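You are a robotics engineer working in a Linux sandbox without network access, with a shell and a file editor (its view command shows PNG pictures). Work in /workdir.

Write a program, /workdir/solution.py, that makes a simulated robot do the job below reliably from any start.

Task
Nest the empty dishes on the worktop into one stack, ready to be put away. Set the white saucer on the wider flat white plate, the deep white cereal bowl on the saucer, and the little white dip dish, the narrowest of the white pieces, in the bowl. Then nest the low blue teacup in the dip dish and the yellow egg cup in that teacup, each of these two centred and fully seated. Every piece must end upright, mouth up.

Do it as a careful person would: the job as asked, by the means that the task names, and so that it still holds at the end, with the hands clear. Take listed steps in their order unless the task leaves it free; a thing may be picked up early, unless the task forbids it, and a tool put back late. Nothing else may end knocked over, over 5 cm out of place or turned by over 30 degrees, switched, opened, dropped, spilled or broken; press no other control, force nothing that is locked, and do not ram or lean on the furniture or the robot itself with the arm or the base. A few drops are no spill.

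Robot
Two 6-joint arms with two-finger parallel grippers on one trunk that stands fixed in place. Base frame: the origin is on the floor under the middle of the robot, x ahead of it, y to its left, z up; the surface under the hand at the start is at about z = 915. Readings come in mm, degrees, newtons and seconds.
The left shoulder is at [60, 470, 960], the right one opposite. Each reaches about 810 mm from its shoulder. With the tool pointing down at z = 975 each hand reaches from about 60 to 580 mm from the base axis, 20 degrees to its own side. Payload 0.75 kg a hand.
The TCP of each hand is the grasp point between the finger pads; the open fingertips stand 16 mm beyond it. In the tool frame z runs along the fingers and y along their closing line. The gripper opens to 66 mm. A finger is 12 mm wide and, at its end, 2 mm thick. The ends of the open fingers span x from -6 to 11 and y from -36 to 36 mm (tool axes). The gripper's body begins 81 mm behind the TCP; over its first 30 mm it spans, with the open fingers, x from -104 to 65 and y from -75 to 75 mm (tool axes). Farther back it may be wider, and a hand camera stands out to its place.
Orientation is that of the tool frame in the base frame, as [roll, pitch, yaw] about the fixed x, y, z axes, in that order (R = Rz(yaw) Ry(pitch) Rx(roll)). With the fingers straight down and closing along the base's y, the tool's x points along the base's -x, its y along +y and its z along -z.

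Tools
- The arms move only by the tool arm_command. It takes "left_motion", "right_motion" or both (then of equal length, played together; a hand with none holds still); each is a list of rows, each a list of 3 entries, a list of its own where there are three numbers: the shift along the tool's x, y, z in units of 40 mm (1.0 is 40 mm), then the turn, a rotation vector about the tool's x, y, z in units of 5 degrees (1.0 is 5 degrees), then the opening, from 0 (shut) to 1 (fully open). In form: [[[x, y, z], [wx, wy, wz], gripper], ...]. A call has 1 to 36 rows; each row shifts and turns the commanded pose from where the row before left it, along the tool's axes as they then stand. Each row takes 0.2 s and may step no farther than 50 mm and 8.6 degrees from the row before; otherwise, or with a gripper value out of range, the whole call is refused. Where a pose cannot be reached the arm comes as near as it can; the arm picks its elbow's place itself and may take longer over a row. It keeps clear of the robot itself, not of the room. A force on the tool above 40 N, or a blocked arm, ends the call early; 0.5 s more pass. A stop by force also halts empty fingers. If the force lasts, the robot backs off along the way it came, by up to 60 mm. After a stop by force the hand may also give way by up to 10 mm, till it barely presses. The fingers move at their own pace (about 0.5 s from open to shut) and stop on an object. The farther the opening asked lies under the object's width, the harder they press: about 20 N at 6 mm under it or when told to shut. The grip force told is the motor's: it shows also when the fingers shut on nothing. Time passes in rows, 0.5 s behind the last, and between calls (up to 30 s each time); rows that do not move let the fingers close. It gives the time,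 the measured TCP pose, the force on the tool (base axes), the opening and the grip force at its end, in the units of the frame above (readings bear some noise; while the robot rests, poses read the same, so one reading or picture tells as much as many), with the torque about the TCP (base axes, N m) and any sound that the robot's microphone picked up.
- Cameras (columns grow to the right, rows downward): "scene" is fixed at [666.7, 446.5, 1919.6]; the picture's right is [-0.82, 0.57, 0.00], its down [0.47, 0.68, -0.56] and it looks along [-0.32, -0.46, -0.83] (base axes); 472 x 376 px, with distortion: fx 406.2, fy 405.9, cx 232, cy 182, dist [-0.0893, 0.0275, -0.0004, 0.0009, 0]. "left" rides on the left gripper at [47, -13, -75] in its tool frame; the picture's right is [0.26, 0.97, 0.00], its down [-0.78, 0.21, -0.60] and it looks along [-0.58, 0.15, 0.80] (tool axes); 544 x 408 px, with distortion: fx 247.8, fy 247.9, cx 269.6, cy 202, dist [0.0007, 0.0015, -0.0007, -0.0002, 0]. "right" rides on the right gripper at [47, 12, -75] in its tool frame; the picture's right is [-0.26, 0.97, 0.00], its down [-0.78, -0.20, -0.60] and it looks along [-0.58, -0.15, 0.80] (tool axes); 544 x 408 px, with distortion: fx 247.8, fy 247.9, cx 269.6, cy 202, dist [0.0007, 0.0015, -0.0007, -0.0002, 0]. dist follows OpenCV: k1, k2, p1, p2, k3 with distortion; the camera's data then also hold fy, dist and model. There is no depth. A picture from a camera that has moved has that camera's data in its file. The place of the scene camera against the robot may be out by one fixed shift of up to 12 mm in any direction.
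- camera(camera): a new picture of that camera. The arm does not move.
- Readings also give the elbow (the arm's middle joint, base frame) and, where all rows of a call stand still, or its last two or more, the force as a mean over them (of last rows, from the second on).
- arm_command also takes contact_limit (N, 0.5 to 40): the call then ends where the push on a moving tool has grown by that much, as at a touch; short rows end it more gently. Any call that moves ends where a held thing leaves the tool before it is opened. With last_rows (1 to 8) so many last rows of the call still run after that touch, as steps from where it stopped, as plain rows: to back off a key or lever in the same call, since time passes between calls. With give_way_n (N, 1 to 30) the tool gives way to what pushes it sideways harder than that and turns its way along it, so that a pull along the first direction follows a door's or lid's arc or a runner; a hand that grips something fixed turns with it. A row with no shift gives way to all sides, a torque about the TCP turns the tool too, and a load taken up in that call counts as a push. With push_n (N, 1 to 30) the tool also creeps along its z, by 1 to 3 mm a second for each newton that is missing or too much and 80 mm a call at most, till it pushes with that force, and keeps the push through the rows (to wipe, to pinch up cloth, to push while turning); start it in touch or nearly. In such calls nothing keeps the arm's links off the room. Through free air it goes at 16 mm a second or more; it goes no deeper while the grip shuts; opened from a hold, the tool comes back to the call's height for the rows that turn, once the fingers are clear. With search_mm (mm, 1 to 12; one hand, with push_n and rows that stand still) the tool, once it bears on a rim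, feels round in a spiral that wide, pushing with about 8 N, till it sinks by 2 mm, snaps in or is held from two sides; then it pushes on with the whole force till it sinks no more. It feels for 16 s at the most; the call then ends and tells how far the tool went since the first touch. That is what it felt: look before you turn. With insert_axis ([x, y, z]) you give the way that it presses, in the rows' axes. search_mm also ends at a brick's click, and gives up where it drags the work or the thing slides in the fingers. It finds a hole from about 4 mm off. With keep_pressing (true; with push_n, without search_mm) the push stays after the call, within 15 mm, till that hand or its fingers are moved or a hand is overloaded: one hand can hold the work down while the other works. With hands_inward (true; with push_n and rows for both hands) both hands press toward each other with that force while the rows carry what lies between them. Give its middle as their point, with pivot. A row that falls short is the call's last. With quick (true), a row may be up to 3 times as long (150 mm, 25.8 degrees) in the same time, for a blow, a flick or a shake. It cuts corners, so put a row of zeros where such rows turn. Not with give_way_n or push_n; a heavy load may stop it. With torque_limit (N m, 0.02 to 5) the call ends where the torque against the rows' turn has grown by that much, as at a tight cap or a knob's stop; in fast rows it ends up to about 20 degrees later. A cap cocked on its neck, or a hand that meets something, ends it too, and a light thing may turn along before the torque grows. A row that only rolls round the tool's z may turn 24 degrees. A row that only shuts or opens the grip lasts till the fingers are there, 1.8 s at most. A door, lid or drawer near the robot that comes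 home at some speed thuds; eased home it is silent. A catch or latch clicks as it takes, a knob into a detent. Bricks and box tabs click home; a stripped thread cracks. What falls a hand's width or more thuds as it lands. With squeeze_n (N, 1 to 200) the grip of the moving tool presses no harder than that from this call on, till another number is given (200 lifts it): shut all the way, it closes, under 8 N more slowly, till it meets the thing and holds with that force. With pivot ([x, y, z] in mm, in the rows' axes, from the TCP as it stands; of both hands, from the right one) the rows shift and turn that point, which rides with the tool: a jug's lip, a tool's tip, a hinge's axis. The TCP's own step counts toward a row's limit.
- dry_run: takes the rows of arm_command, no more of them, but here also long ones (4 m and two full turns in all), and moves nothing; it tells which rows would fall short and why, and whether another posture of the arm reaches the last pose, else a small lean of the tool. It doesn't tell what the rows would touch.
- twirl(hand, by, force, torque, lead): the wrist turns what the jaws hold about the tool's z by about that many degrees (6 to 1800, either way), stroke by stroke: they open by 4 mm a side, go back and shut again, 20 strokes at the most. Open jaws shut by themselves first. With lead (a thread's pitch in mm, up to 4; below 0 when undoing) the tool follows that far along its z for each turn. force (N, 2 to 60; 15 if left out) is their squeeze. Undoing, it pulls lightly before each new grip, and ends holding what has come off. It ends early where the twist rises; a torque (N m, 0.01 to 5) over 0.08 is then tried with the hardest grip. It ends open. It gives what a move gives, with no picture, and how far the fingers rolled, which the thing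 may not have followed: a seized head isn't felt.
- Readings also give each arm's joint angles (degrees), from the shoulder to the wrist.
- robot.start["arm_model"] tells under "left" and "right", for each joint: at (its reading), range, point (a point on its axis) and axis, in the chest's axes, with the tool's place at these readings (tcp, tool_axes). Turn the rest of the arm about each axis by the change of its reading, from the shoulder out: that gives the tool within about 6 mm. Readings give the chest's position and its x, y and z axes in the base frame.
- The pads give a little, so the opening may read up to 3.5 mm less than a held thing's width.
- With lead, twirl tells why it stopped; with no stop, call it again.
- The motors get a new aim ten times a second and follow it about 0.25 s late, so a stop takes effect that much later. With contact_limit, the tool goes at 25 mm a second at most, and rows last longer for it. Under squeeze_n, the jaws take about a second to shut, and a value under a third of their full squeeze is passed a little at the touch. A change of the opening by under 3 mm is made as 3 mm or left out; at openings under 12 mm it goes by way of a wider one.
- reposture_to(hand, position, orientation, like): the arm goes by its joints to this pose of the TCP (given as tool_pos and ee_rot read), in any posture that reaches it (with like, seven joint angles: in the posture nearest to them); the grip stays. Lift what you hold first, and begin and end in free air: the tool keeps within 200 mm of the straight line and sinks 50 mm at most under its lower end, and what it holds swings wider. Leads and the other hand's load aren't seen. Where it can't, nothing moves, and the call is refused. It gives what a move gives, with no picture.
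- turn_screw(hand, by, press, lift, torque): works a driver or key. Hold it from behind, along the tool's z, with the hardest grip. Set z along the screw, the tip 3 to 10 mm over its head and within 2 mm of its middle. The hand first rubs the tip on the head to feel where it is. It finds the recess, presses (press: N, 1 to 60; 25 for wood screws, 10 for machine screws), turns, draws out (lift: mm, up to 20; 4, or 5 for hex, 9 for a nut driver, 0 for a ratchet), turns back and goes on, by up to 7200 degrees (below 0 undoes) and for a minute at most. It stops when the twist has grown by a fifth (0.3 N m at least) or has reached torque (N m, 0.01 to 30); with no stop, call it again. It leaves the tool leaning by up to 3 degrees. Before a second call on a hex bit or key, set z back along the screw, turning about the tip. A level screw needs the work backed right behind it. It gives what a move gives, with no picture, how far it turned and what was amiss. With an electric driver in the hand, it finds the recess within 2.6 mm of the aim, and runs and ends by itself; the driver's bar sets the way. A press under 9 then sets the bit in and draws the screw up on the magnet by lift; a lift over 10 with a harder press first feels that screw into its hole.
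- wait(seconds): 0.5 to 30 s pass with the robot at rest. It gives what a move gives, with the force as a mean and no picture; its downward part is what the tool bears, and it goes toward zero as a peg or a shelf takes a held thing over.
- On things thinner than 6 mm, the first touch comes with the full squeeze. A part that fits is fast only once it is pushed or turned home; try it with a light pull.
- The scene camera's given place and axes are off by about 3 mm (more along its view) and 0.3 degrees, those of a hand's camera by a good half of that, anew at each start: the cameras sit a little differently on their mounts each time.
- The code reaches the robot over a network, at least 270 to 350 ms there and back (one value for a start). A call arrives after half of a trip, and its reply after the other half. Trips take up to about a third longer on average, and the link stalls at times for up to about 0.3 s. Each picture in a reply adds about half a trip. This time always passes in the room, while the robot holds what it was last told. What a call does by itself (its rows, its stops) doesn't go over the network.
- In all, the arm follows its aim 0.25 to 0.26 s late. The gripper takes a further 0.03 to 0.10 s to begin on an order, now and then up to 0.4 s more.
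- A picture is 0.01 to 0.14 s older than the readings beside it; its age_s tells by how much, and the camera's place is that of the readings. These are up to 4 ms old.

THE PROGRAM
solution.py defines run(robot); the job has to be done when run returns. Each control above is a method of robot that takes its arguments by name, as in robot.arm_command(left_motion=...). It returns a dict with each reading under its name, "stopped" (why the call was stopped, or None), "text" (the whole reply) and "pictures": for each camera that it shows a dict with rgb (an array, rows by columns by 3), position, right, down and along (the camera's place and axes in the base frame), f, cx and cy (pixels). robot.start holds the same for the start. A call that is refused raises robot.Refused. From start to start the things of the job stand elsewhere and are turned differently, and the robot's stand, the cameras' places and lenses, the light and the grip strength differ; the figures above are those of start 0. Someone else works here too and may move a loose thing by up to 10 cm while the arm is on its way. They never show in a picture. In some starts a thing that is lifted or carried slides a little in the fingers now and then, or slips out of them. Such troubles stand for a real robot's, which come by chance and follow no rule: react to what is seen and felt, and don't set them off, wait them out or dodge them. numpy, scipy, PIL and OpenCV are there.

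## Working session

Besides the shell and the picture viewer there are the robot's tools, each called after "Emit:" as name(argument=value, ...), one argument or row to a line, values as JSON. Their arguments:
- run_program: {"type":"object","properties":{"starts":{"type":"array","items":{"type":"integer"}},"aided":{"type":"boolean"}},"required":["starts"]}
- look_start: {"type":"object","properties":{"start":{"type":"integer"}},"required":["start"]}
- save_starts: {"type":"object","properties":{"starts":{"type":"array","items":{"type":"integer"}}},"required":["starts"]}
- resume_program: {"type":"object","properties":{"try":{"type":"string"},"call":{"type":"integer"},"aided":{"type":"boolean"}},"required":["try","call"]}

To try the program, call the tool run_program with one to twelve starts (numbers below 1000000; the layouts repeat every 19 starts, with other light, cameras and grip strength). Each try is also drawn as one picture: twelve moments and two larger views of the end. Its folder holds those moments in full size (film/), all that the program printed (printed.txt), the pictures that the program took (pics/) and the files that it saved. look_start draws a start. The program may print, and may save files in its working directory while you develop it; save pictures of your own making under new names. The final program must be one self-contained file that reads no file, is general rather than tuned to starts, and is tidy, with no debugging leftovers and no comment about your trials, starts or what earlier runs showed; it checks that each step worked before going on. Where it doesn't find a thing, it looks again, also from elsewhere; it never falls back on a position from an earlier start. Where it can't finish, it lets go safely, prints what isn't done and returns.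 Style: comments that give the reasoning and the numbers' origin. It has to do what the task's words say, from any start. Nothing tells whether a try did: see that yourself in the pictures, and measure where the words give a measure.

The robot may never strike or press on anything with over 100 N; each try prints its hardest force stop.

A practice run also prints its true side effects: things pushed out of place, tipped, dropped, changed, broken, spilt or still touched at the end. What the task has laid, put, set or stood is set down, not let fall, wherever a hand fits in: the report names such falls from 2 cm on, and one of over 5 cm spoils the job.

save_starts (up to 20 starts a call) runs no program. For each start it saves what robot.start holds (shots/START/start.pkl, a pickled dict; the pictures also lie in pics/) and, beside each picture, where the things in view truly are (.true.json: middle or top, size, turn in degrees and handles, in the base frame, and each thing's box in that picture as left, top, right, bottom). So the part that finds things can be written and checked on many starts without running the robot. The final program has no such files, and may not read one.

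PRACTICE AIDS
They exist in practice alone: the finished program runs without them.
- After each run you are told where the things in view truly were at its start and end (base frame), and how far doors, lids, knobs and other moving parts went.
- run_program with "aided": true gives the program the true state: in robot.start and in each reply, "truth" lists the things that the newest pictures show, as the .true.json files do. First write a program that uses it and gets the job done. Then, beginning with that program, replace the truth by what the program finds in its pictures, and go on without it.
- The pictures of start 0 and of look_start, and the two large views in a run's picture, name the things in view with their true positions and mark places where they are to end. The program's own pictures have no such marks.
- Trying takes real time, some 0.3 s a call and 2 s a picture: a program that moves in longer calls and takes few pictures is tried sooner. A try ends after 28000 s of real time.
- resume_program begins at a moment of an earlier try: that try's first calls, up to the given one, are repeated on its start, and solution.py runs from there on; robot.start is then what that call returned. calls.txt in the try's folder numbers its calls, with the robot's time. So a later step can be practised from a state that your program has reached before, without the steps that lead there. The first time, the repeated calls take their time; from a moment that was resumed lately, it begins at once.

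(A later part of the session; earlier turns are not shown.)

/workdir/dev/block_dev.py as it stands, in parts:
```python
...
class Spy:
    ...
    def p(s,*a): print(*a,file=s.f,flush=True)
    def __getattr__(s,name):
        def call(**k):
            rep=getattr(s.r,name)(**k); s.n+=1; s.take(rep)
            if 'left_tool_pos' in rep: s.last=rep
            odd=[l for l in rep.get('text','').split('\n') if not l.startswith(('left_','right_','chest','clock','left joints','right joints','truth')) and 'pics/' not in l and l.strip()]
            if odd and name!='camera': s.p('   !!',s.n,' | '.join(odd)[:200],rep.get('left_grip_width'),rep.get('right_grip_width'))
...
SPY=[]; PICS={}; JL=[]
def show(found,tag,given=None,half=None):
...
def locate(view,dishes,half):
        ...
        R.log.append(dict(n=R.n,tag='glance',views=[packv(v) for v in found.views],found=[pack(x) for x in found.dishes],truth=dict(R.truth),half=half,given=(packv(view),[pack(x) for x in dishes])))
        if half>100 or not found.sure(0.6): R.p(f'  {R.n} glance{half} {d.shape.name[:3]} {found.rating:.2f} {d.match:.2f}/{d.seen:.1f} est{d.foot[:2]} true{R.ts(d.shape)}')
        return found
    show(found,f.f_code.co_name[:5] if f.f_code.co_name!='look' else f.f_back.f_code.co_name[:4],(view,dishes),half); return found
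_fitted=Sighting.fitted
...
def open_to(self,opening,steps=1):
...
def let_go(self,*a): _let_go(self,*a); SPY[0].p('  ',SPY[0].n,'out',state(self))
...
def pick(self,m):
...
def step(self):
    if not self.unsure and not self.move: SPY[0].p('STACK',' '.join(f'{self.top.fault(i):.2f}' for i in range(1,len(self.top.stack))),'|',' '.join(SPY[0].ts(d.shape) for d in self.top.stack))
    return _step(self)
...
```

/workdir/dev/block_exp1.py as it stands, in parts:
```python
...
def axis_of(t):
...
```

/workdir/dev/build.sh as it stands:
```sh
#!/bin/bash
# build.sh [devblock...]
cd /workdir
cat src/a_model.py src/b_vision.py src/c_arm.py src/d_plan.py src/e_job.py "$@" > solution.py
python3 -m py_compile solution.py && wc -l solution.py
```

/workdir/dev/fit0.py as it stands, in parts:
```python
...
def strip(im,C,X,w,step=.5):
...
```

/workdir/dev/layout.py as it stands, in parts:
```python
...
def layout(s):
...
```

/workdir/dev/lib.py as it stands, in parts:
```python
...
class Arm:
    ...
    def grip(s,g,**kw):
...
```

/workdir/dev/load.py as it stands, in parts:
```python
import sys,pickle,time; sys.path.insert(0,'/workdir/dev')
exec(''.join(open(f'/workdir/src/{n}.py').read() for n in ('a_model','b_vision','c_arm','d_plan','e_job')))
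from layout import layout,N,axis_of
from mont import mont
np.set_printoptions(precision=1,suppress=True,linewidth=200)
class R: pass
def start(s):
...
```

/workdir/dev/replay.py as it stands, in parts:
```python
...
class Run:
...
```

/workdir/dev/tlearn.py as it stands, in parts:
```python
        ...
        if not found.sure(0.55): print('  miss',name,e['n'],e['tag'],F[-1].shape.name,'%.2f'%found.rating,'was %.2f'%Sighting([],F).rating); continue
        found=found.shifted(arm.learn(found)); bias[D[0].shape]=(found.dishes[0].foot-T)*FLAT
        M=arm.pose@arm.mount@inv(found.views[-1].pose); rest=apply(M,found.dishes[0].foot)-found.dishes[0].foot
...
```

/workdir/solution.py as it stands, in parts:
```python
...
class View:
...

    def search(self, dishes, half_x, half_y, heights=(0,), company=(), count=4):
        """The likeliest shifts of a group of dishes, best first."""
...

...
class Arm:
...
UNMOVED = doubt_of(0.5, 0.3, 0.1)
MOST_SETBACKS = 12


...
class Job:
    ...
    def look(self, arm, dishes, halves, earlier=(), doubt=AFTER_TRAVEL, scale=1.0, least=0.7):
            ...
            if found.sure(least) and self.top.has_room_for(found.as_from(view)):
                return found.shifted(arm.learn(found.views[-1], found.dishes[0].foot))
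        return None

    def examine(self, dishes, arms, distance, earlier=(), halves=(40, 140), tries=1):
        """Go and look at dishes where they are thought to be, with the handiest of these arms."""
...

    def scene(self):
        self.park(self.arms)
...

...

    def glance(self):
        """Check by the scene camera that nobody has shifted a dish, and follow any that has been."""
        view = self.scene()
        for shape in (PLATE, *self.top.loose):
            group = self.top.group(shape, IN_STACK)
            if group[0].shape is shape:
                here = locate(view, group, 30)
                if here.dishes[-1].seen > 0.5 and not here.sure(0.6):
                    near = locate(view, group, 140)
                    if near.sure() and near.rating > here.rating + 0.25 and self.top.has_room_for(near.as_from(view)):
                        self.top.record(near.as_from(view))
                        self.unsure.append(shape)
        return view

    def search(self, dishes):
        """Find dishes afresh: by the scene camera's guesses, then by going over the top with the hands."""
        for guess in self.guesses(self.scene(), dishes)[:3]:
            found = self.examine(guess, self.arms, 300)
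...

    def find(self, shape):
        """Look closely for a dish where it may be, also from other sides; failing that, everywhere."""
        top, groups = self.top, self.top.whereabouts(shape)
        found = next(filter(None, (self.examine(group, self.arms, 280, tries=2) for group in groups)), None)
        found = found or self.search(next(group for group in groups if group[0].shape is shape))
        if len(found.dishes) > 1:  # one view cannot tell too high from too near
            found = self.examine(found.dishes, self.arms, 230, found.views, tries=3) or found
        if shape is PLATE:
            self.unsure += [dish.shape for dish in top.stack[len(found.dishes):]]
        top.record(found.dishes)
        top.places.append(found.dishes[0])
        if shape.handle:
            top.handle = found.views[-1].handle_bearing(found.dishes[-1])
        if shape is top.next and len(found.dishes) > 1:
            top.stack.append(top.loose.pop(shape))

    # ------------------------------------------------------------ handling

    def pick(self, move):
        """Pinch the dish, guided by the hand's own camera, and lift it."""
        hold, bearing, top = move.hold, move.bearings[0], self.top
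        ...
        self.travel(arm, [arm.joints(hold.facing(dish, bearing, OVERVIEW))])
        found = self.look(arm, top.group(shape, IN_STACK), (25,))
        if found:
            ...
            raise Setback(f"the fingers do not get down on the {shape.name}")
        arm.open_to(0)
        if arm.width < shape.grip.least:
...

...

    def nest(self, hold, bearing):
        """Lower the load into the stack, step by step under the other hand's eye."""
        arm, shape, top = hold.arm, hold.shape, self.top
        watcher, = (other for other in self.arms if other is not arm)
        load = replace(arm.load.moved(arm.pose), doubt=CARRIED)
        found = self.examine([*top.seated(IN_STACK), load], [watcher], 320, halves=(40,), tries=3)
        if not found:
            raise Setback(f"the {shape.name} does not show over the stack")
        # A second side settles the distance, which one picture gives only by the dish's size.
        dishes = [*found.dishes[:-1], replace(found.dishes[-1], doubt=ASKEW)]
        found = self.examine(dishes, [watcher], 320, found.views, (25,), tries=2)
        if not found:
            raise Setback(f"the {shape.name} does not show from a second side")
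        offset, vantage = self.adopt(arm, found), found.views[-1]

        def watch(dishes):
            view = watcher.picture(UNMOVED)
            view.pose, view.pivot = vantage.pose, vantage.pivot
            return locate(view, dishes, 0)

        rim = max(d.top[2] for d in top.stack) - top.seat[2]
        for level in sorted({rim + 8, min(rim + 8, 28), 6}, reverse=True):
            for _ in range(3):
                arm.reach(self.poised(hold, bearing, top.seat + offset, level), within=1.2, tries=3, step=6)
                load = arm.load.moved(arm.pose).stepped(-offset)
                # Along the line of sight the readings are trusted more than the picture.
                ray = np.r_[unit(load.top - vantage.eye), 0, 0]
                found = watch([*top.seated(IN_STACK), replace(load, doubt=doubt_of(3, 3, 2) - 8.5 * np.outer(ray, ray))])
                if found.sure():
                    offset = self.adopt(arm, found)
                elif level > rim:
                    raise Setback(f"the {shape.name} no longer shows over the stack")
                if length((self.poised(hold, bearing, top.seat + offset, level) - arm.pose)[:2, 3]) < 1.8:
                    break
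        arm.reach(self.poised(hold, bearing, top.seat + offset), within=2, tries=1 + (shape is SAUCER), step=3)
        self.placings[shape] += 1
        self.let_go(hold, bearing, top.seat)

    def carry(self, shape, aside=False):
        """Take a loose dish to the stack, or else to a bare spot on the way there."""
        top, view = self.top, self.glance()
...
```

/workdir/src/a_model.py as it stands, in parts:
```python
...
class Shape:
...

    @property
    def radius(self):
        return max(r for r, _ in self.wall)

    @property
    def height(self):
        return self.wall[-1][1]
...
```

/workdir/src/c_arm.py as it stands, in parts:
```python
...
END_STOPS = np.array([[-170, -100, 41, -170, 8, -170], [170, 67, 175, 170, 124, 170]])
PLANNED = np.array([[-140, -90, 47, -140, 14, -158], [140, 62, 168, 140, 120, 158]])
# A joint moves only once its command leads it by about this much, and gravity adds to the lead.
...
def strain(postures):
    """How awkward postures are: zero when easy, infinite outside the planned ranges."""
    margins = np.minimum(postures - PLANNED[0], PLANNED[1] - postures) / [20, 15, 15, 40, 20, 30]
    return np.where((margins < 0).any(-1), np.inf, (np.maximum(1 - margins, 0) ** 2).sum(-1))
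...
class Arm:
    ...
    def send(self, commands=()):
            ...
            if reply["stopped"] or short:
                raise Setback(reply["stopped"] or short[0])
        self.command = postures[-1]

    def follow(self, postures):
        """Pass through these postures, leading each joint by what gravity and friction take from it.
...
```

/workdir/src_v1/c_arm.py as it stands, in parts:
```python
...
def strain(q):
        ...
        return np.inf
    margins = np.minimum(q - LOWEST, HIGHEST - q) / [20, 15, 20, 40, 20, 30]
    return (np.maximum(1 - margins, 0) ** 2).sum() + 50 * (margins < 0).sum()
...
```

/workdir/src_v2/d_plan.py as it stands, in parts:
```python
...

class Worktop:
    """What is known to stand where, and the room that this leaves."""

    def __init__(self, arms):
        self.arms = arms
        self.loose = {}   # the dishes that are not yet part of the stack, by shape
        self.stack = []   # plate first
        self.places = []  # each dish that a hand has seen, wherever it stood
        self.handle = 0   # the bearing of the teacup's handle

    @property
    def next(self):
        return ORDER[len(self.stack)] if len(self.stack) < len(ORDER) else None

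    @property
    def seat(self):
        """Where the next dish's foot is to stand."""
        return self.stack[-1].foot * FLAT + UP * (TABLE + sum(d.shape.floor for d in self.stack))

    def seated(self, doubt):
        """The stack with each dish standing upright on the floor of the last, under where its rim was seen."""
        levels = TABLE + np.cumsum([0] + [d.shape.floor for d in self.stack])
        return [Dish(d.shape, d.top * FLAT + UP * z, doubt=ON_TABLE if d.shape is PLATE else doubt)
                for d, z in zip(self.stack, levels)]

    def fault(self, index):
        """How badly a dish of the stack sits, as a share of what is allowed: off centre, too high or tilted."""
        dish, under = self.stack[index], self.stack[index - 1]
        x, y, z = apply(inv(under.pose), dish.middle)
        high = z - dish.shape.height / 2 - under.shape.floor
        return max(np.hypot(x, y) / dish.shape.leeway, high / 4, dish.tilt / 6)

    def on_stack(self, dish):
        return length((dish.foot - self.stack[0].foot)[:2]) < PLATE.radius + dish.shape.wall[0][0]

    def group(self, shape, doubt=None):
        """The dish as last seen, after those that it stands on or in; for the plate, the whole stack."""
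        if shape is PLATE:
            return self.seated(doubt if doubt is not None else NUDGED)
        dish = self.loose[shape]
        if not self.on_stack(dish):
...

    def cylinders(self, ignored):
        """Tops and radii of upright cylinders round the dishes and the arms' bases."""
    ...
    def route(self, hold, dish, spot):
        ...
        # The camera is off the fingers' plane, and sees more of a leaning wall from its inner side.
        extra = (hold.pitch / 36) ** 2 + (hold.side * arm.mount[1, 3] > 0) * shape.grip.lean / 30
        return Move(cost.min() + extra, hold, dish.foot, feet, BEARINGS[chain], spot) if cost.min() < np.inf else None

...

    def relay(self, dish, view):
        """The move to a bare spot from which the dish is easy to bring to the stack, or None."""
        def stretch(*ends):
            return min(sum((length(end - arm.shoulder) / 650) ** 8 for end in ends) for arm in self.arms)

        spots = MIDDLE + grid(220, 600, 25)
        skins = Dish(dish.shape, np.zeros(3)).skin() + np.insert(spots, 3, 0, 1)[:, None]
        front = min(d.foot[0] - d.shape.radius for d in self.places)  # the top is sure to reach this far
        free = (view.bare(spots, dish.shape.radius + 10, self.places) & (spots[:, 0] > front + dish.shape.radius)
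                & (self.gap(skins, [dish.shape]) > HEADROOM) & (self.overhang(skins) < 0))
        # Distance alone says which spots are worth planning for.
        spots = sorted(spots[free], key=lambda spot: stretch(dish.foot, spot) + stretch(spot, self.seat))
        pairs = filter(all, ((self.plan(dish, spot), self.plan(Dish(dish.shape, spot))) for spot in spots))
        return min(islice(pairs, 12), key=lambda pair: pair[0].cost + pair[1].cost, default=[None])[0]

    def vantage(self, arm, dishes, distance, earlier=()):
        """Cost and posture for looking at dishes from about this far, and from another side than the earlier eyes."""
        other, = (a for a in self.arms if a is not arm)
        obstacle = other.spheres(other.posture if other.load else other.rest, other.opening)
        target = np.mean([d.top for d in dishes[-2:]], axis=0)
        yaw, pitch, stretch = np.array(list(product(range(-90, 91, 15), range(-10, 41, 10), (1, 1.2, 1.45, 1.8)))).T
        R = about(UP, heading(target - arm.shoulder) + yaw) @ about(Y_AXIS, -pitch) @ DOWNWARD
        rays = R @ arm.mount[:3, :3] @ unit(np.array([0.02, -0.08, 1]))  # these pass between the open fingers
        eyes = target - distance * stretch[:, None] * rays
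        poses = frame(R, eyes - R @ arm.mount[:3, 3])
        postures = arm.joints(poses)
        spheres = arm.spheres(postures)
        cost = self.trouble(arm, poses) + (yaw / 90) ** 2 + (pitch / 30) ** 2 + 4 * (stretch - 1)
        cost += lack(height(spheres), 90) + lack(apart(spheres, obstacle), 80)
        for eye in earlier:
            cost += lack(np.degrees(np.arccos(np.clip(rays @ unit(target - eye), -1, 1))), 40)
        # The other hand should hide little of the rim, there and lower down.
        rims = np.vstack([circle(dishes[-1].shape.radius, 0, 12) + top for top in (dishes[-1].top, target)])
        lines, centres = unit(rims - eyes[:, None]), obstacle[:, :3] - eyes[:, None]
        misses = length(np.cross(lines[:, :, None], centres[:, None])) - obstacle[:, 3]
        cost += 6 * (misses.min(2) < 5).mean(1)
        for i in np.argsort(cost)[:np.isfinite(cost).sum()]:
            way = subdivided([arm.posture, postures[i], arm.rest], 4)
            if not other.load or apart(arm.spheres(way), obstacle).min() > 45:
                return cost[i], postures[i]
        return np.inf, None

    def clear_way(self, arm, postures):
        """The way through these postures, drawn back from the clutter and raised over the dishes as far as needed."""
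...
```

```bash
cd /workdir; python3 - <<'E'
def sub(path, old, new, count=1):
    s=open(path).read()
    assert s.count(old)==1, (path, old, s.count(old))
    open(path,'w').write(s.replace(old,new))
def between(path,a,b,new):
    s=open(path).read(); i=s.index(a); j=s.index(b,i); open(path,'w').write(s[:i]+new+s[j:])
A,B,C,D,E_=[f'src/{n}.py' for n in ('a_model','b_vision','c_arm','d_plan','e_job')]
sub(C,"[140, 62, 168, 140, 120, 158]","[140, 62, 162, 140, 120, 158]")
sub(C,"/ [20, 15, 15, 40, 20, 30]","/ [20, 15, 20, 40, 20, 30]")
sub(C,'''                raise Setback(reply["stopped"] or short[0])
''','''                raise Setback(reply["stopped"] or short[0])
            if self.load and not self.holding:
                raise Setback(f"the {self.load.shape.name} has slipped out")
''')
sub(C,'''    @property
    def posture(self):''','''    @property
    def holding(self):
        return self.load is not None and self.width >= self.load.shape.grip.least

    @property
    def posture(self):''')
between(D,"class Worktop:","    def cylinders(",'''class Worktop:
    """What is known to stand where, and the room that this leaves."""

    def __init__(self, arms):
        self.arms = arms
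        self.loose = {}           # the dishes that are not yet part of the stack, by shape
        self.stack = []           # plate first
        self.places = []          # each dish that a hand has seen, wherever it stood
        self.handle = 0           # the bearing of the teacup's handle
        self.failed = Counter()   # how often each hold has gone wrong

    @property
    def next(self):
        return ORDER[len(self.stack)] if len(self.stack) < len(ORDER) else None

    def aside(self, shape):
        """The teacup's handle comes to lie on the dip dish's rim, which leans the cup 5 mm away from it."""
        return about(UP, self.handle) @ X_AXIS * (-5 if shape.handle else 0)

    @property
    def seat(self):
        """Where the next dish's foot is to stand."""
        return self.stack[-1].foot * FLAT + self.aside(self.next) / 2 + UP * (TABLE + sum(d.shape.floor for d in self.stack))

    def seated(self, doubt):
        """The stack with each dish standing upright on the floor of the last, under where its middle was seen."""
        levels = TABLE + np.cumsum([0] + [d.shape.floor for d in self.stack])
        return [Dish(d.shape, d.middle * FLAT + UP * z, doubt=ON_TABLE if d.shape is PLATE else doubt)
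                for d, z in zip(self.stack, levels)]

    def fault(self, dish, under):
        """How badly a dish sits in another, as a share of what is allowed: off centre, too high or tilted.

        The allowances are what a seated dish may show, with 3 mm and 3 degrees for the measurement.
        """
        x, y, z = dish.middle - under.middle - self.aside(dish.shape)
        high = z - (dish.shape.height - under.shape.height) / 2 - under.shape.floor
        return max(np.hypot(x, y) / dish.shape.leeway, high / 6, dish.tilt / 9)

    def on_stack(self, dish):
        return length((dish.foot - self.stack[0].foot)[:2]) < PLATE.radius + dish.shape.wall[0][0]

    def group(self, shape, doubt=None):
        """The dish as last seen, after those that it stands on or in; for the plate, the whole stack."""
        if shape is PLATE:
            return self.seated(doubt if doubt is not None else NUDGED)
        dish = self.loose[shape]
        if not self.on_stack(dish):
            return [Dish(shape, dish.foot * FLAT + UP * TABLE)]
        return [*self.seated(NUDGED), dish] if doubt is None else [*self.seated(doubt), replace(dish, doubt=doubt)]

    def whereabouts(self, shape):
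        """The groups to look for, likeliest first: a dish may have dropped into the stack, or off it."""
        group = self.group(shape)
        if shape is PLATE:
            return [group]
        alone = [Dish(shape, group[-1].foot * FLAT + UP * TABLE)]
        inside = [*self.seated(NUDGED), Dish(shape, self.seat, doubt=FALLEN)]
        return [group] + [inside] * (shape is self.next and len(self.places) >= len(ORDER)) + [alone] * (len(group) > 1)

    def record(self, group):
        """Note where a group of dishes has been seen."""
        if group[0].shape is PLATE:
            stack = group[:1]
            for under, before, dish in zip(self.stack, self.stack[1:], group[1:]):
                # A dish that is all but hidden is taken to have gone with the one under it.
                stack.append(dish if dish.plain else before.stepped(stack[-1].middle - under.middle))
            self.stack, group = stack, group[len(stack):]
        self.loose.update({dish.shape: dish for dish in group})

    def has_room_for(self, group):
        """Whether that is on the top, and no other dish is known to stand there, which would then be what was seen."""
        dish = group[0]
        others = [d for d in (*self.stack[:1], *self.loose.values()) if d.shape is not dish.shape and d.spread < 1]
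        return (abs(dish.foot - MIDDLE)[:2] < [HALF_DEPTH, HALF_WIDTH]).all() and all(
            length((other.foot - dish.foot)[:2]) > 0.6 * (other.shape.radius + dish.shape.radius) for other in others)

''')
sub(D,'''        extra = (hold.pitch / 36) ** 2 + (hold.side * arm.mount[1, 3] > 0) * shape.grip.lean / 30
''','''        extra = (hold.pitch / 36) ** 2 + (hold.side * arm.mount[1, 3] > 0) * shape.grip.lean / 30 + 3 * self.failed[hold]
''')
between(D,"    def relay(","    def clear_way(",'''    def relay(self, dish, view):
        """The move to a bare spot from which the dish is easy to bring to the stack, or None."""
        def stretch(*ends):
            # An arm works best about 450 mm from its shoulder.
            return min(sum(((length(end - arm.shoulder) - 450) / 200) ** 4 for end in ends) for arm in self.arms)

        spots = MIDDLE + grid(220, 600, 25)
        skins = Dish(dish.shape, np.zeros(3)).skin() + np.insert(spots, 3, 0, 1)[:, None]
        front = min(d.foot[0] - d.shape.radius for d in self.places)  # the top is sure to reach this far
        margin = dish.shape.radius + 20  # the dish is set down by the readings, which err by up to 15 mm
        free = (view.bare(spots, margin, self.places) & (spots[:, 0] > front + margin)
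                & (self.gap(skins, [dish.shape]) > HEADROOM) & (self.overhang(skins) < 0))
        # Distance alone says which spots are worth planning for.
        spots = sorted(spots[free], key=lambda spot: stretch(dish.foot, spot) + stretch(spot, self.seat))
        pairs = filter(all, ((self.plan(dish, spot), self.plan(Dish(dish.shape, spot))) for spot in spots))
        return min(islice(pairs, 12), key=lambda pair: pair[0].cost + pair[1].cost, default=[None])[0]

    def vantage(self, arm, dishes, distance, earlier=()):
        """Cost and posture for looking at dishes from about this far, and from another side than the earlier eyes."""
        other, = (a for a in self.arms if a is not arm)
        obstacle = other.spheres(other.posture if other.load else other.rest, other.opening)
        target = np.mean([d.top for d in dishes[-2:]], axis=0)
        yaw, slope, roll, stretch = np.array(list(product(range(-90, 91, 15), range(25, 66, 10), range(0, 360, 30),
                                                          (1, 1.25, 1.55, 1.9)))).T
        sight = about(UP, heading(target - arm.shoulder) + yaw) @ about(Y_AXIS, 90 + slope) @ about(UP, roll)
        eyes = target - (distance * stretch)[:, None] * sight[:, :, 2]
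        # The gap between the open fingers lies 5 degrees over the middle of the picture.
        poses = frame(sight @ about(X_AXIS, -5), eyes) @ inv(arm.mount)
        postures = arm.joints(poses)
        # A flat view shows little of a dish, and a far one shows it small.
        cost = strain(postures) + lack(slope, 50) + 4 * (stretch - 1) + (length(postures - arm.rest) / 130) ** 2
        for eye in earlier:
            cost += lack(np.degrees(np.arccos(np.clip(sight[:, :, 2] @ unit(target - eye), -1, 1))), 40)
        best = np.argsort(cost)[:min(np.isfinite(cost).sum(), 250)]
        cost, eyes, postures, spheres = cost[best], eyes[best], postures[best], arm.spheres(postures[best])
        cost += (lack(self.gap(spheres), HEADROOM) + lack(-self.overhang(spheres), 10) + lack(height(spheres), 90)
                 + lack(apart(spheres, obstacle), 80))
        # The other hand should hide little of the rim, there and lower down.
        rims = np.vstack([circle(dishes[-1].shape.radius, 0, 12) + top for top in (dishes[-1].top, target)])
        lines, centres = unit(rims - eyes[:, None]), obstacle[:, :3] - eyes[:, None]
        misses = length(np.cross(lines[:, :, None], centres[:, None])) - obstacle[:, 3]
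        cost += 6 * (misses.min(2) < 5).mean(1)
        for i in np.argsort(cost):
            way = subdivided([arm.posture, postures[i], arm.rest], 4)
            if not other.load or apart(arm.spheres(way), obstacle).min() > 45:
                return cost[i], postures[i]
        return np.inf, None

''')
E
cat > dev/tplan.py <<'E'
from load import *
for s in map(int,sys.argv[1:]) if len(sys.argv)>1 else range(19):
    r=start(s); job=Job(r); top=job.top; th=layout(s); t0=time.time()
    for sh,n in zip(ORDER,N):
        top.places.append(Dish(sh,np.r_[axis_of(th[n])[:2],TABLE])); top.record(top.places[-1:])
    top.handle=th['teacup']['yaw']; view=View(r.start['pictures']['scene']); line=f'{s:2d}'
    for sh in ORDER[1:]:
        m=top.plan(top.loose[sh])
        if not m:
            m=top.relay(top.loose[sh],view)
            if not m: line+=' NONE'; break
            line+=f' ({m.hold.arm.side[0]}{m.hold.pitch} {m.cost:.1f} {m.spot[0]:.0f},{m.spot[1]:.0f} e{m.postures[-1][2]:.0f})'; top.record([Dish(sh,m.spot)]); m=top.plan(top.loose[sh])
        arm=m.hold.arm; arm.reading=arm.tool(m.postures[-1])
        arm.load=m.hold.load; arm.opening=0; top.loose.pop(sh)
        w,=[a for a in job.arms if a is not arm]; w.reading=w.tool(w.rest); w.opening=66
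        D=[*top.stack,arm.load.moved(arm.pose)]
        c1,p1=top.vantage(w,D,320); e1=(w.tool(p1)@w.mount)[:3,3]; w.reading=w.tool(p1); c2,p2=top.vantage(w,D,320,[e1]); e2=(w.tool(p2)@w.mount)[:3,3]
        T=D[-1].top; ang=length(swing(unit(e1-T),unit(e2-T))); T=(T+D[-2].top)/2
        v=lambda e,p:f'{length(e-T)/10:.0f}/{np.degrees(np.arcsin(unit(e-T)[2])):.0f}'+('U' if abs(p[5]+p[3]*np.cos(np.radians(p[4])))>100 else '')
        line+=f' |{arm.side[0]}{m.hold.pitch} {m.cost:.1f} {v(e1,p1)} {v(e2,p2)} {ang:.0f}'
        arm.load=None; top.stack.append(Dish(sh,top.seat))
    print(line,f'{time.time()-t0:.0f}s',flush=True)
E
cd dev; (python3 tplan.py 0 1 2 3 4 5 6 7 8 > /tmp/a.txt & python3 tplan.py 9 10 11 12 13 14 15 16 17 18 > /tmp/b.txt; wait); cat /tmp/a.txt /tmp/b.txt
```

```text
 0 |l0 2.5 32/55 32/45 42 |r0 0.3 32/45 32/45 35 |r-12 0.6 32/45 32/45 34 |l-36 4.2 32/55 32/55 48 |r-36 2.5 32/45 32/45 35 1s
 1 |l0 0.7 32/55 32/45 42 |r0 0.6 32/55 32/45 44 |r-24 1.2 32/55 32/45 32 |l-24 1.2 32/45 32/55U 45 (r-60 4.9 370,-145 e118) |r-36 1.4 32/45 32/45 35 4s
 2 |l0 2.4 32/55 32/45 33 |r0 0.4 32/45 32/45U 36 |r-24 1.2 32/45 32/45 34 |l-36 1.8 32/45 32/45U 48 (r-48 4.0 420,-195 e111) |r-36 1.4 32/45 32/55U 34 5s
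 3 |l0 0.7 32/45 32/45U 44 |r-24 0.9 32/45 32/55 34 |r-24 3.9 32/45 32/45 34 |l-36 1.9 32/45 32/45 36 (r-60 6.2 445,-270 e127) |r-36 3.6 32/45 32/45 35 4s
 4 |l0 1.0 32/45 32/45 44 |r-12 0.9 32/45 32/45 35 |r-24 6.1 32/45 40/45 34 |l-36 1.8 32/45 32/45 36 (r-60 5.8 420,-220 e127) |r-36 3.1 32/45 32/45U 46 4s
 5 |l0 0.6 32/45 32/45 44 |r-12 0.8 32/55 32/65 42 (r-36 2.4 320,-70 e102) |l-24 1.9 32/45 32/35 38 |l-12 0.8 32/45 32/35U 40 (r-48 4.1 320,-70 e106) |l-36 1.5 32/45 32/45 35 8s
 6 |r0 2.2 32/45 32/65U 34 |r0 0.5 32/45 32/65U 36 |r-24 1.5 32/45 32/45 34 |l-36 1.6 32/45 32/45 36 (r-68 8.9 445,-220 e123) |r-36 1.5 32/45 32/45 35 4s
 7 |l0 1.6 32/55 32/55 37 |r0 0.3 32/45 32/45U 35 |r-12 0.9 40/45 40/45 33 |l-36 4.3 32/45 32/55U 45 (r-48 3.8 445,-270 e114) |r-24 0.8 32/45 32/45U 35 5s
 8 |l0 1.6 32/55 32/45 42 |r0 0.4 32/45 32/45U 35 |r-24 1.4 32/45 32/45U 34 (l-36 1.7 370,105 e103) |r-36 3.0 32/45 32/45U 24 |r-36 1.5 32/45 32/45U 35 27s
 9 |r0 2.5 32/45 32/45U 23 |r0 0.3 32/45 32/35U 39 |r-12 0.9 40/45 32/25 34 (l-48 3.8 345,30 e96) |r-24 1.0 32/45 32/35 28 (r-68 9.7 470,-345 e125) |r-24 0.8 32/45U 32/35U 27 8s
10 |l0 1.2 32/65 32/45 41 |r0 0.3 32/45 32/45 35 |r-12 0.6 32/45 32/55U 33 |l-36 2.9 32/55 32/45 45 |r-36 1.6 32/45 32/45U 35 1s
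11 |r0 1.3 32/45 32/45U 34 |r0 0.4 32/45 32/45 35 |r-24 1.1 32/45 32/45 34 |l-36 6.2 32/45 32/45 36 |r-36 2.4 32/45 32/55U 34 1s
12 |l0 4.1 32/45 32/55U 43 |r0 0.5 32/45 32/35U 40 |r-24 2.2 32/45 32/35U 38 (l-48 3.2 395,30 e86) |r-36 1.6 32/45 32/35U 40 (r-60 5.2 470,-320 e124) |r-36 1.5 32/45 32/35U 39 31s
13 |l0 0.7 32/45 32/55 42 |r0 0.7 32/55 32/45 44 |r-24 2.7 32/55 32/35 39 |l-24 1.2 32/45 32/35 28 |l-36 3.1 32/45 32/45 35 1s
14 |l0 1.2 32/45 32/55 42 |r0 0.4 32/45 32/55 34 |r-12 1.0 32/45 32/45U 23 |l-36 1.9 32/45 32/45 48 (r-48 4.0 420,-220 e114) |r-24 0.9 32/45 32/45 35 5s
15 |l0 0.7 32/55 32/45 42 |r0 0.7 32/55 32/45 44 |r-24 3.6 32/45 32/55U 42 |l-12 1.1 32/45 32/35 28 (r-68 8.9 345,-295 e141) |r-36 1.9 32/45 32/45 35 4s
16 |l0 1.1 32/55 32/45 42 |r0 0.5 32/55 32/55U 38 |r-24 2.0 32/45 32/55U 42 |l-24 1.5 32/45 32/45U 24 (r-60 5.7 320,-120 e112) |r-36 1.6 32/45 32/45 35 4s
17 |l0 2.2 32/45 32/45U 35 |r-36 3.7 32/55 32/55U 40 (r-36 1.6 345,-45 e98) |l-24 1.1 32/45 32/45U 45 |l-24 1.2 32/45U 40/45U 36 (r-68 8.5 320,55 e80) |l-24 1.2 32/45 32/45U 35 20s
18 |l0 0.6 40/45U 32/35U 27 |l0 0.3 32/35U 32/35U 27 |l-24 1.3 32/35U 40/35U 26 |l-24 0.8 32/35U 40/35U 27 |l-36 1.3 40/35U 40/35U 26 1s
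```

```bash
cd /workdir; python3 - <<'E'
def sub(path, old, new, count=1):
    s=open(path).read()
    assert s.count(old)==1, (path, old, s.count(old))
    open(path,'w').write(s.replace(old,new))
def between(path,a,b,new):
    s=open(path).read(); i=s.index(a); j=s.index(b,i) if b else len(s); open(path,'w').write(s[:i]+new+s[j:])
A,B,C,D,E_=[f'src/{n}.py' for n in ('a_model','b_vision','c_arm','d_plan','e_job')]
between(D,"    def on_stack(","    def has_room_for(",'''    def on_stack(self, dish):
        return (dish.foot[2] > TABLE + 3
                and length((dish.foot - self.stack[0].foot)[:2]) < PLATE.radius + dish.shape.wall[0][0])

    def group(self, shape, doubt=None):
        """The dish as last seen on the worktop; or else the stack and what lies loose in it, all with this doubt."""
        if shape is not PLATE and not self.on_stack(self.loose[shape]):
            return [Dish(shape, self.loose[shape].foot * FLAT + UP * TABLE)]
        inside = list(filter(self.on_stack, self.loose.values()))
        if doubt is None:
            return [*self.seated(NUDGED), *inside]
        return [*self.seated(doubt), *(replace(dish, doubt=doubt) for dish in inside)]

    def whereabouts(self, shape):
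        """The groups to look for, likeliest first: a dish that was held may have dropped into the stack, or off it."""
        groups = [self.group(shape)]
        if shape is self.next and self.loose[shape].spread > 2:
            groups.append([*self.seated(NUDGED), Dish(shape, self.seat, doubt=FALLEN)])
        if groups[0][0].shape is not shape:
            groups.append([Dish(shape, self.loose[shape].foot * FLAT + UP * TABLE)])
        return groups

    def record(self, group):
        """Note where a group of dishes has been seen."""
        if group[0].shape is PLATE:
            stack = group[:1]
            for under, before, dish in zip(self.stack, self.stack[1:], group[1:]):
                # A dish that is all but hidden is taken to have gone with the one under it.
                stack.append(dish if dish.plain else before.stepped(stack[-1].middle - under.middle))
            self.stack, group = stack, group[len(stack):]
        self.loose.update({dish.shape: dish for dish in group})

''')
sub(D,"3 * self.failed[hold]","1.5 * self.failed[hold]")
sub(E_,"MOST_SETBACKS = 12\n","MOST_STEPS, MOST_SETBACKS, MOST_PLACINGS = 60, 10, 4  # a job without mishaps takes about 20 steps\n")
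sub(E_,"arm.learn(found.views[-1], found.dishes[0].foot)","arm.learn(found)")
between(E_,"    def examine(","    def scene(",'''    def examine(self, dishes, arms, distance, earlier=(), halves=(40, 140), tries=1, least=0.7):
        """Go and look at dishes where they are thought to be, with the handiest of these arms."""
        tried = [view.eye for view in earlier]
        for _ in range(tries):
            _, posture, arm = min(((*self.top.vantage(a, dishes, distance, tried), a) for a in arms), key=lambda v: v[0])
            if posture is None:
                break
            self.travel(arm, [posture])
            found = self.look(arm, dishes, halves, earlier, least=least)
            if found:
                return found
            tried.append(arm.eye)
            distance *= 1.15
        return None

    def second_side(self, found, arms, distance):
        """Add a picture of a dish in or over the stack: one alone cannot well tell too high from too near."""
        self.top.record(found.dishes[:-1])
        dishes = [*self.top.seated(IN_STACK), replace(found.dishes[-1], doubt=ASKEW)]
        return self.examine(dishes, arms, distance, found.views, (25,), tries=2, least=0.65)

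''')
between(E_,"    def glance(","    def search(",'''    def glance(self):
        """Check by the scene camera that nobody has shifted a dish, and follow any that has been."""
        view = self.scene()
        for shape in (PLATE, *self.top.loose):
            group = self.top.group(shape, IN_STACK)
            if group[0].shape is shape:
                here = locate(view, group, 30)
                if here.dishes[0].seen > 0.5 and here.rating < 0.6:
                    near = locate(view, group, 140)
                    there = near.as_from(view)
                    if near.rating > max(0.7, here.rating + 0.25) and self.top.has_room_for(there):
                        self.top.record(there)
                        if length(there[0].foot - group[0].foot) > 45:  # more than the cameras can disagree by
                            self.unsure.append(shape)
        return view

''')
between(E_,"    def find(","    # ------------------------------------------------------------ handling",'''    def find(self, shape):
        """Look closely for a dish where it may be, failing that everywhere; if it sits well, it joins the stack."""
        top, groups = self.top, self.top.whereabouts(shape)
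        found = next(filter(None, (self.examine(group, self.arms, 280, tries=2) for group in groups)), None)
        found = found or self.search(next(group for group in groups if group[0].shape is shape))
        nested = found.dishes[0].shape is not shape
        if nested:
            found = self.second_side(found, self.arms, 230) or found
        top.record(found.dishes)
        top.places.append(found.dishes[0])
        if shape.handle:
            top.handle = found.views[-1].handle_bearing(found.dishes[-1])
        if nested and shape is top.next:
            # Each further try may shift the others, so a dish that has been set down twice gets more leeway.
            if top.fault(top.loose[shape], top.stack[-1]) < (1 if self.placings[shape] < 2 else 1.5):
                top.stack.append(top.loose.pop(shape))
            else:
                print(f"The {shape.name} does not sit well.")

''')
between(E_,"        found = self.look(arm, top.group(shape, IN_STACK), (25,))","        arm.open_to(0)",'''        found = self.look(arm, top.group(shape, IN_STACK), (25,), least=0.58)
        if found:
            top.record(found.dishes)
            arm.reach(hold.facing(found.dishes[-1], bearing, STANDOFF), within=4, tries=2)
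            found = self.look(arm, top.group(shape, IN_STACK), (8,), doubt=AFTER_STEP, scale=0.6, least=0.55)
        if not found:
            raise Setback(f"the {shape.name} is not where it was")
        top.record(found.dishes)
        dish = found.dishes[-1].moved(arm.pose @ arm.mount @ inv(found.views[-1].pose))  # against the hand, just as seen
        arm.opening = shape.grip.approach
        arm.reach(hold.on(dish, bearing, 34), within=2)
        arm.reach(hold.on(dish, bearing, 8), within=2, tries=1)
        arm.reach(hold.on(dish, bearing), within=1.2, tries=4)
        if arm.reach(hold.on(dish, bearing), within=3, tries=3) > 5:  # a stretched arm sticks and slips by that much
            raise Setback(f"the fingers do not get down on the {shape.name}")
''')
between(E_,"    def nest(",None,'''    def nest(self, hold, bearing):
        """Lower the load into the stack, step by step under the other hand's eye."""
        arm, shape, top = hold.arm, hold.shape, self.top
        watcher, = (other for other in self.arms if other is not arm)

        def first_side():
            load = replace(arm.load.moved(arm.pose), doubt=CARRIED)
            return self.examine([*top.seated(IN_STACK), load], [watcher], 320, halves=(40,), tries=3, least=0.65)

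        found = first_side()
        found = found and (self.second_side(found, [watcher], 320) or first_side())
        if not found:
            raise Setback(f"the {shape.name} does not show over the stack")
        offset, vantage = self.adopt(arm, found), found.views[-1]
        rim = max(d.top[2] for d in top.stack) - top.seat[2]
        for level in sorted({rim + 8, min(rim + 8, 28), 6}, reverse=True):
            for _ in range(3):
                arm.reach(self.poised(hold, bearing, top.seat + offset, level), within=1.2, tries=3, step=6)
                view = watcher.picture(UNMOVED)
                view.pose, view.pivot = vantage.pose, vantage.pivot
                load = arm.load.moved(arm.pose).stepped(-offset)
                # Along the line of sight the readings are trusted more than the picture.
                ray = np.r_[unit(load.top - vantage.eye), 0, 0]
                doubts = [doubt_of(3, 3, 2) - 8.5 * np.outer(ray, ray)] + [CARRIED] * bool(level > rim)  # it may have slid
                fits = (locate(view, [*top.seated(IN_STACK), replace(load, doubt=doubt)], 0) for doubt in doubts)
                # Where the stack or the hand hides the load, the readings serve for the short way that is left.
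                offset = next((self.adopt(arm, fit) for fit in fits if fit.sure(0.65)), offset)
                if length((self.poised(hold, bearing, top.seat + offset, level) - arm.pose)[:2, 3]) < 1.8:
                    break
        arm.reach(self.poised(hold, bearing, top.seat + offset), within=2, tries=1 + (shape is SAUCER), step=3)
        self.placings[shape] += 1
        self.let_go(hold, bearing, top.seat)

    def carry(self, shape):
        """Take a loose dish to the stack, or else to a bare spot on the way there."""
        if self.placings[shape] >= MOST_PLACINGS:
            raise Lost(f"the {shape.name} will not sit")
        top, view = self.top, self.glance()
        if self.unsure:
            return
        move = self.move = top.plan(top.loose[shape]) or top.relay(top.loose[shape], view)
        if not move:
            raise Lost(f"no arm can bring the {shape.name} to the stack")
        self.pick(move)
        self.glance()
        if PLATE in self.unsure:
            raise Setback("the stack has been shifted")
        self.travel(move.hold.arm, move.postures)
        if shape.handle:
            top.handle += move.bearings[-1] - move.bearings[0]
        if move.spot is None:
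            self.nest(move.hold, move.bearings[-1])
        else:
            self.stand(move.hold, move.bearings[-1], move.spot)

    def abandon(self, move):
        """End a move that has gone wrong: put the dish back if it is still held, and draw the hand out."""
        hold, top = move.hold, self.top
        arm = hold.arm
        top.failed[hold] += 1
        reply = self.robot.wait(seconds=0.5)
        for each in self.arms:
            each.read(reply)
            each.command = None  # a stop drops the commanded poses
        foot = (arm.load.moved(arm.pose) if arm.load else top.loose[hold.shape]).foot
        passed = length((move.feet - foot) * FLAT).argmin()
        if arm.holding:
            arm.reach(shifted(arm.pose, UP * max(move.feet[passed, 2] - foot[2], 0)), within=8, tries=2, step=5)
            self.travel(arm, move.postures[passed::-1])
            self.stand(hold, move.bearings[0], move.origin)
            self.unsure.append(PLATE)
        else:
            self.let_go(hold, move.bearings[passed], np.r_[foot[:2], min(foot[2], top.seat[2])], FALLEN)

    def step(self):
        """Do what comes next: clear up a mishap, look at what is in doubt, add a dish.  False when all is done."""
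        top = self.top
        if not top.stack:
            self.survey()
        elif self.move:
            self.abandon(self.move)
        elif self.unsure:
            shape = self.unsure[0]
            if shape is PLATE or shape in top.loose:
                self.find(shape)
            self.unsure = [other for other in self.unsure if other is not shape]
        elif top.next:
            self.carry(top.next)
        else:
            self.park(self.arms)
            return False
        return True

    def work(self):
        setbacks = 0
        for _ in range(MOST_STEPS):
            try:
                if not self.step():
                    return
            except Setback as setback:
                print("Setback:", setback)
                setbacks += 1
                if setbacks == MOST_SETBACKS:
                    break
        raise Lost("too much has gone wrong")

    def give_up(self):
        """Put back what is held and take the hands away, as far as the arms will go."""
        for _ in range(3):
            with suppress(Setback, self.robot.Refused):
                if self.move:
                    self.abandon(self.move)
                self.park(self.arms)
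                return


def run(robot):
    job = Job(robot)
    try:
        job.work()
    except (Lost, robot.Refused) as reason:
        job.give_up()
        print(f"Stopped: {reason}.")
    stack = job.top.stack
    missing = [shape.name for shape in ORDER[len(stack):]]
    askew = [dish.shape.name for under, dish in zip(stack, stack[1:]) if job.top.fault(dish, under) > 1.5]
    print("Not in the stack: " + ", ".join(missing) if missing else "All six dishes are nested.")
    if askew:
        print("Pushed off centre on the way:", ", ".join(askew))
''')
V='dev/block_dev.py'
sub(V,"' '.join(f'{self.top.fault(i):.2f}' for i in range(1,len(self.top.stack)))","' '.join(f'{self.top.fault(d,u):.2f}' for u,d in zip(self.top.stack,self.top.stack[1:]))")
sub(V,"if not self.unsure and not self.move: SPY","if self.top.stack and not self.unsure and not self.move: SPY")
sub(V,"            rep=getattr(s.r,name)(**k)","            if s.n>=520: raise RuntimeError('too many calls')\n            rep=getattr(s.r,name)(**k)")
sub(V,"if half>100 or not found.sure(0.6)","if half>100 or found.rating<0.6")
sub(V,"and 'pics/' not in l and l.strip()]","and 'pics/' not in l and l.strip() and 'stops so far' not in l]")
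sub(V,"show(found,f.f_code.co_name[:5] if","show(found,f.f_code.co_name[:5].replace('<gene','watch') if")
E
dev/build.sh dev/block_dev.py; python3 -m pyflakes solution.py 2>/dev/null | head
```

```text
1528 solution.py
```

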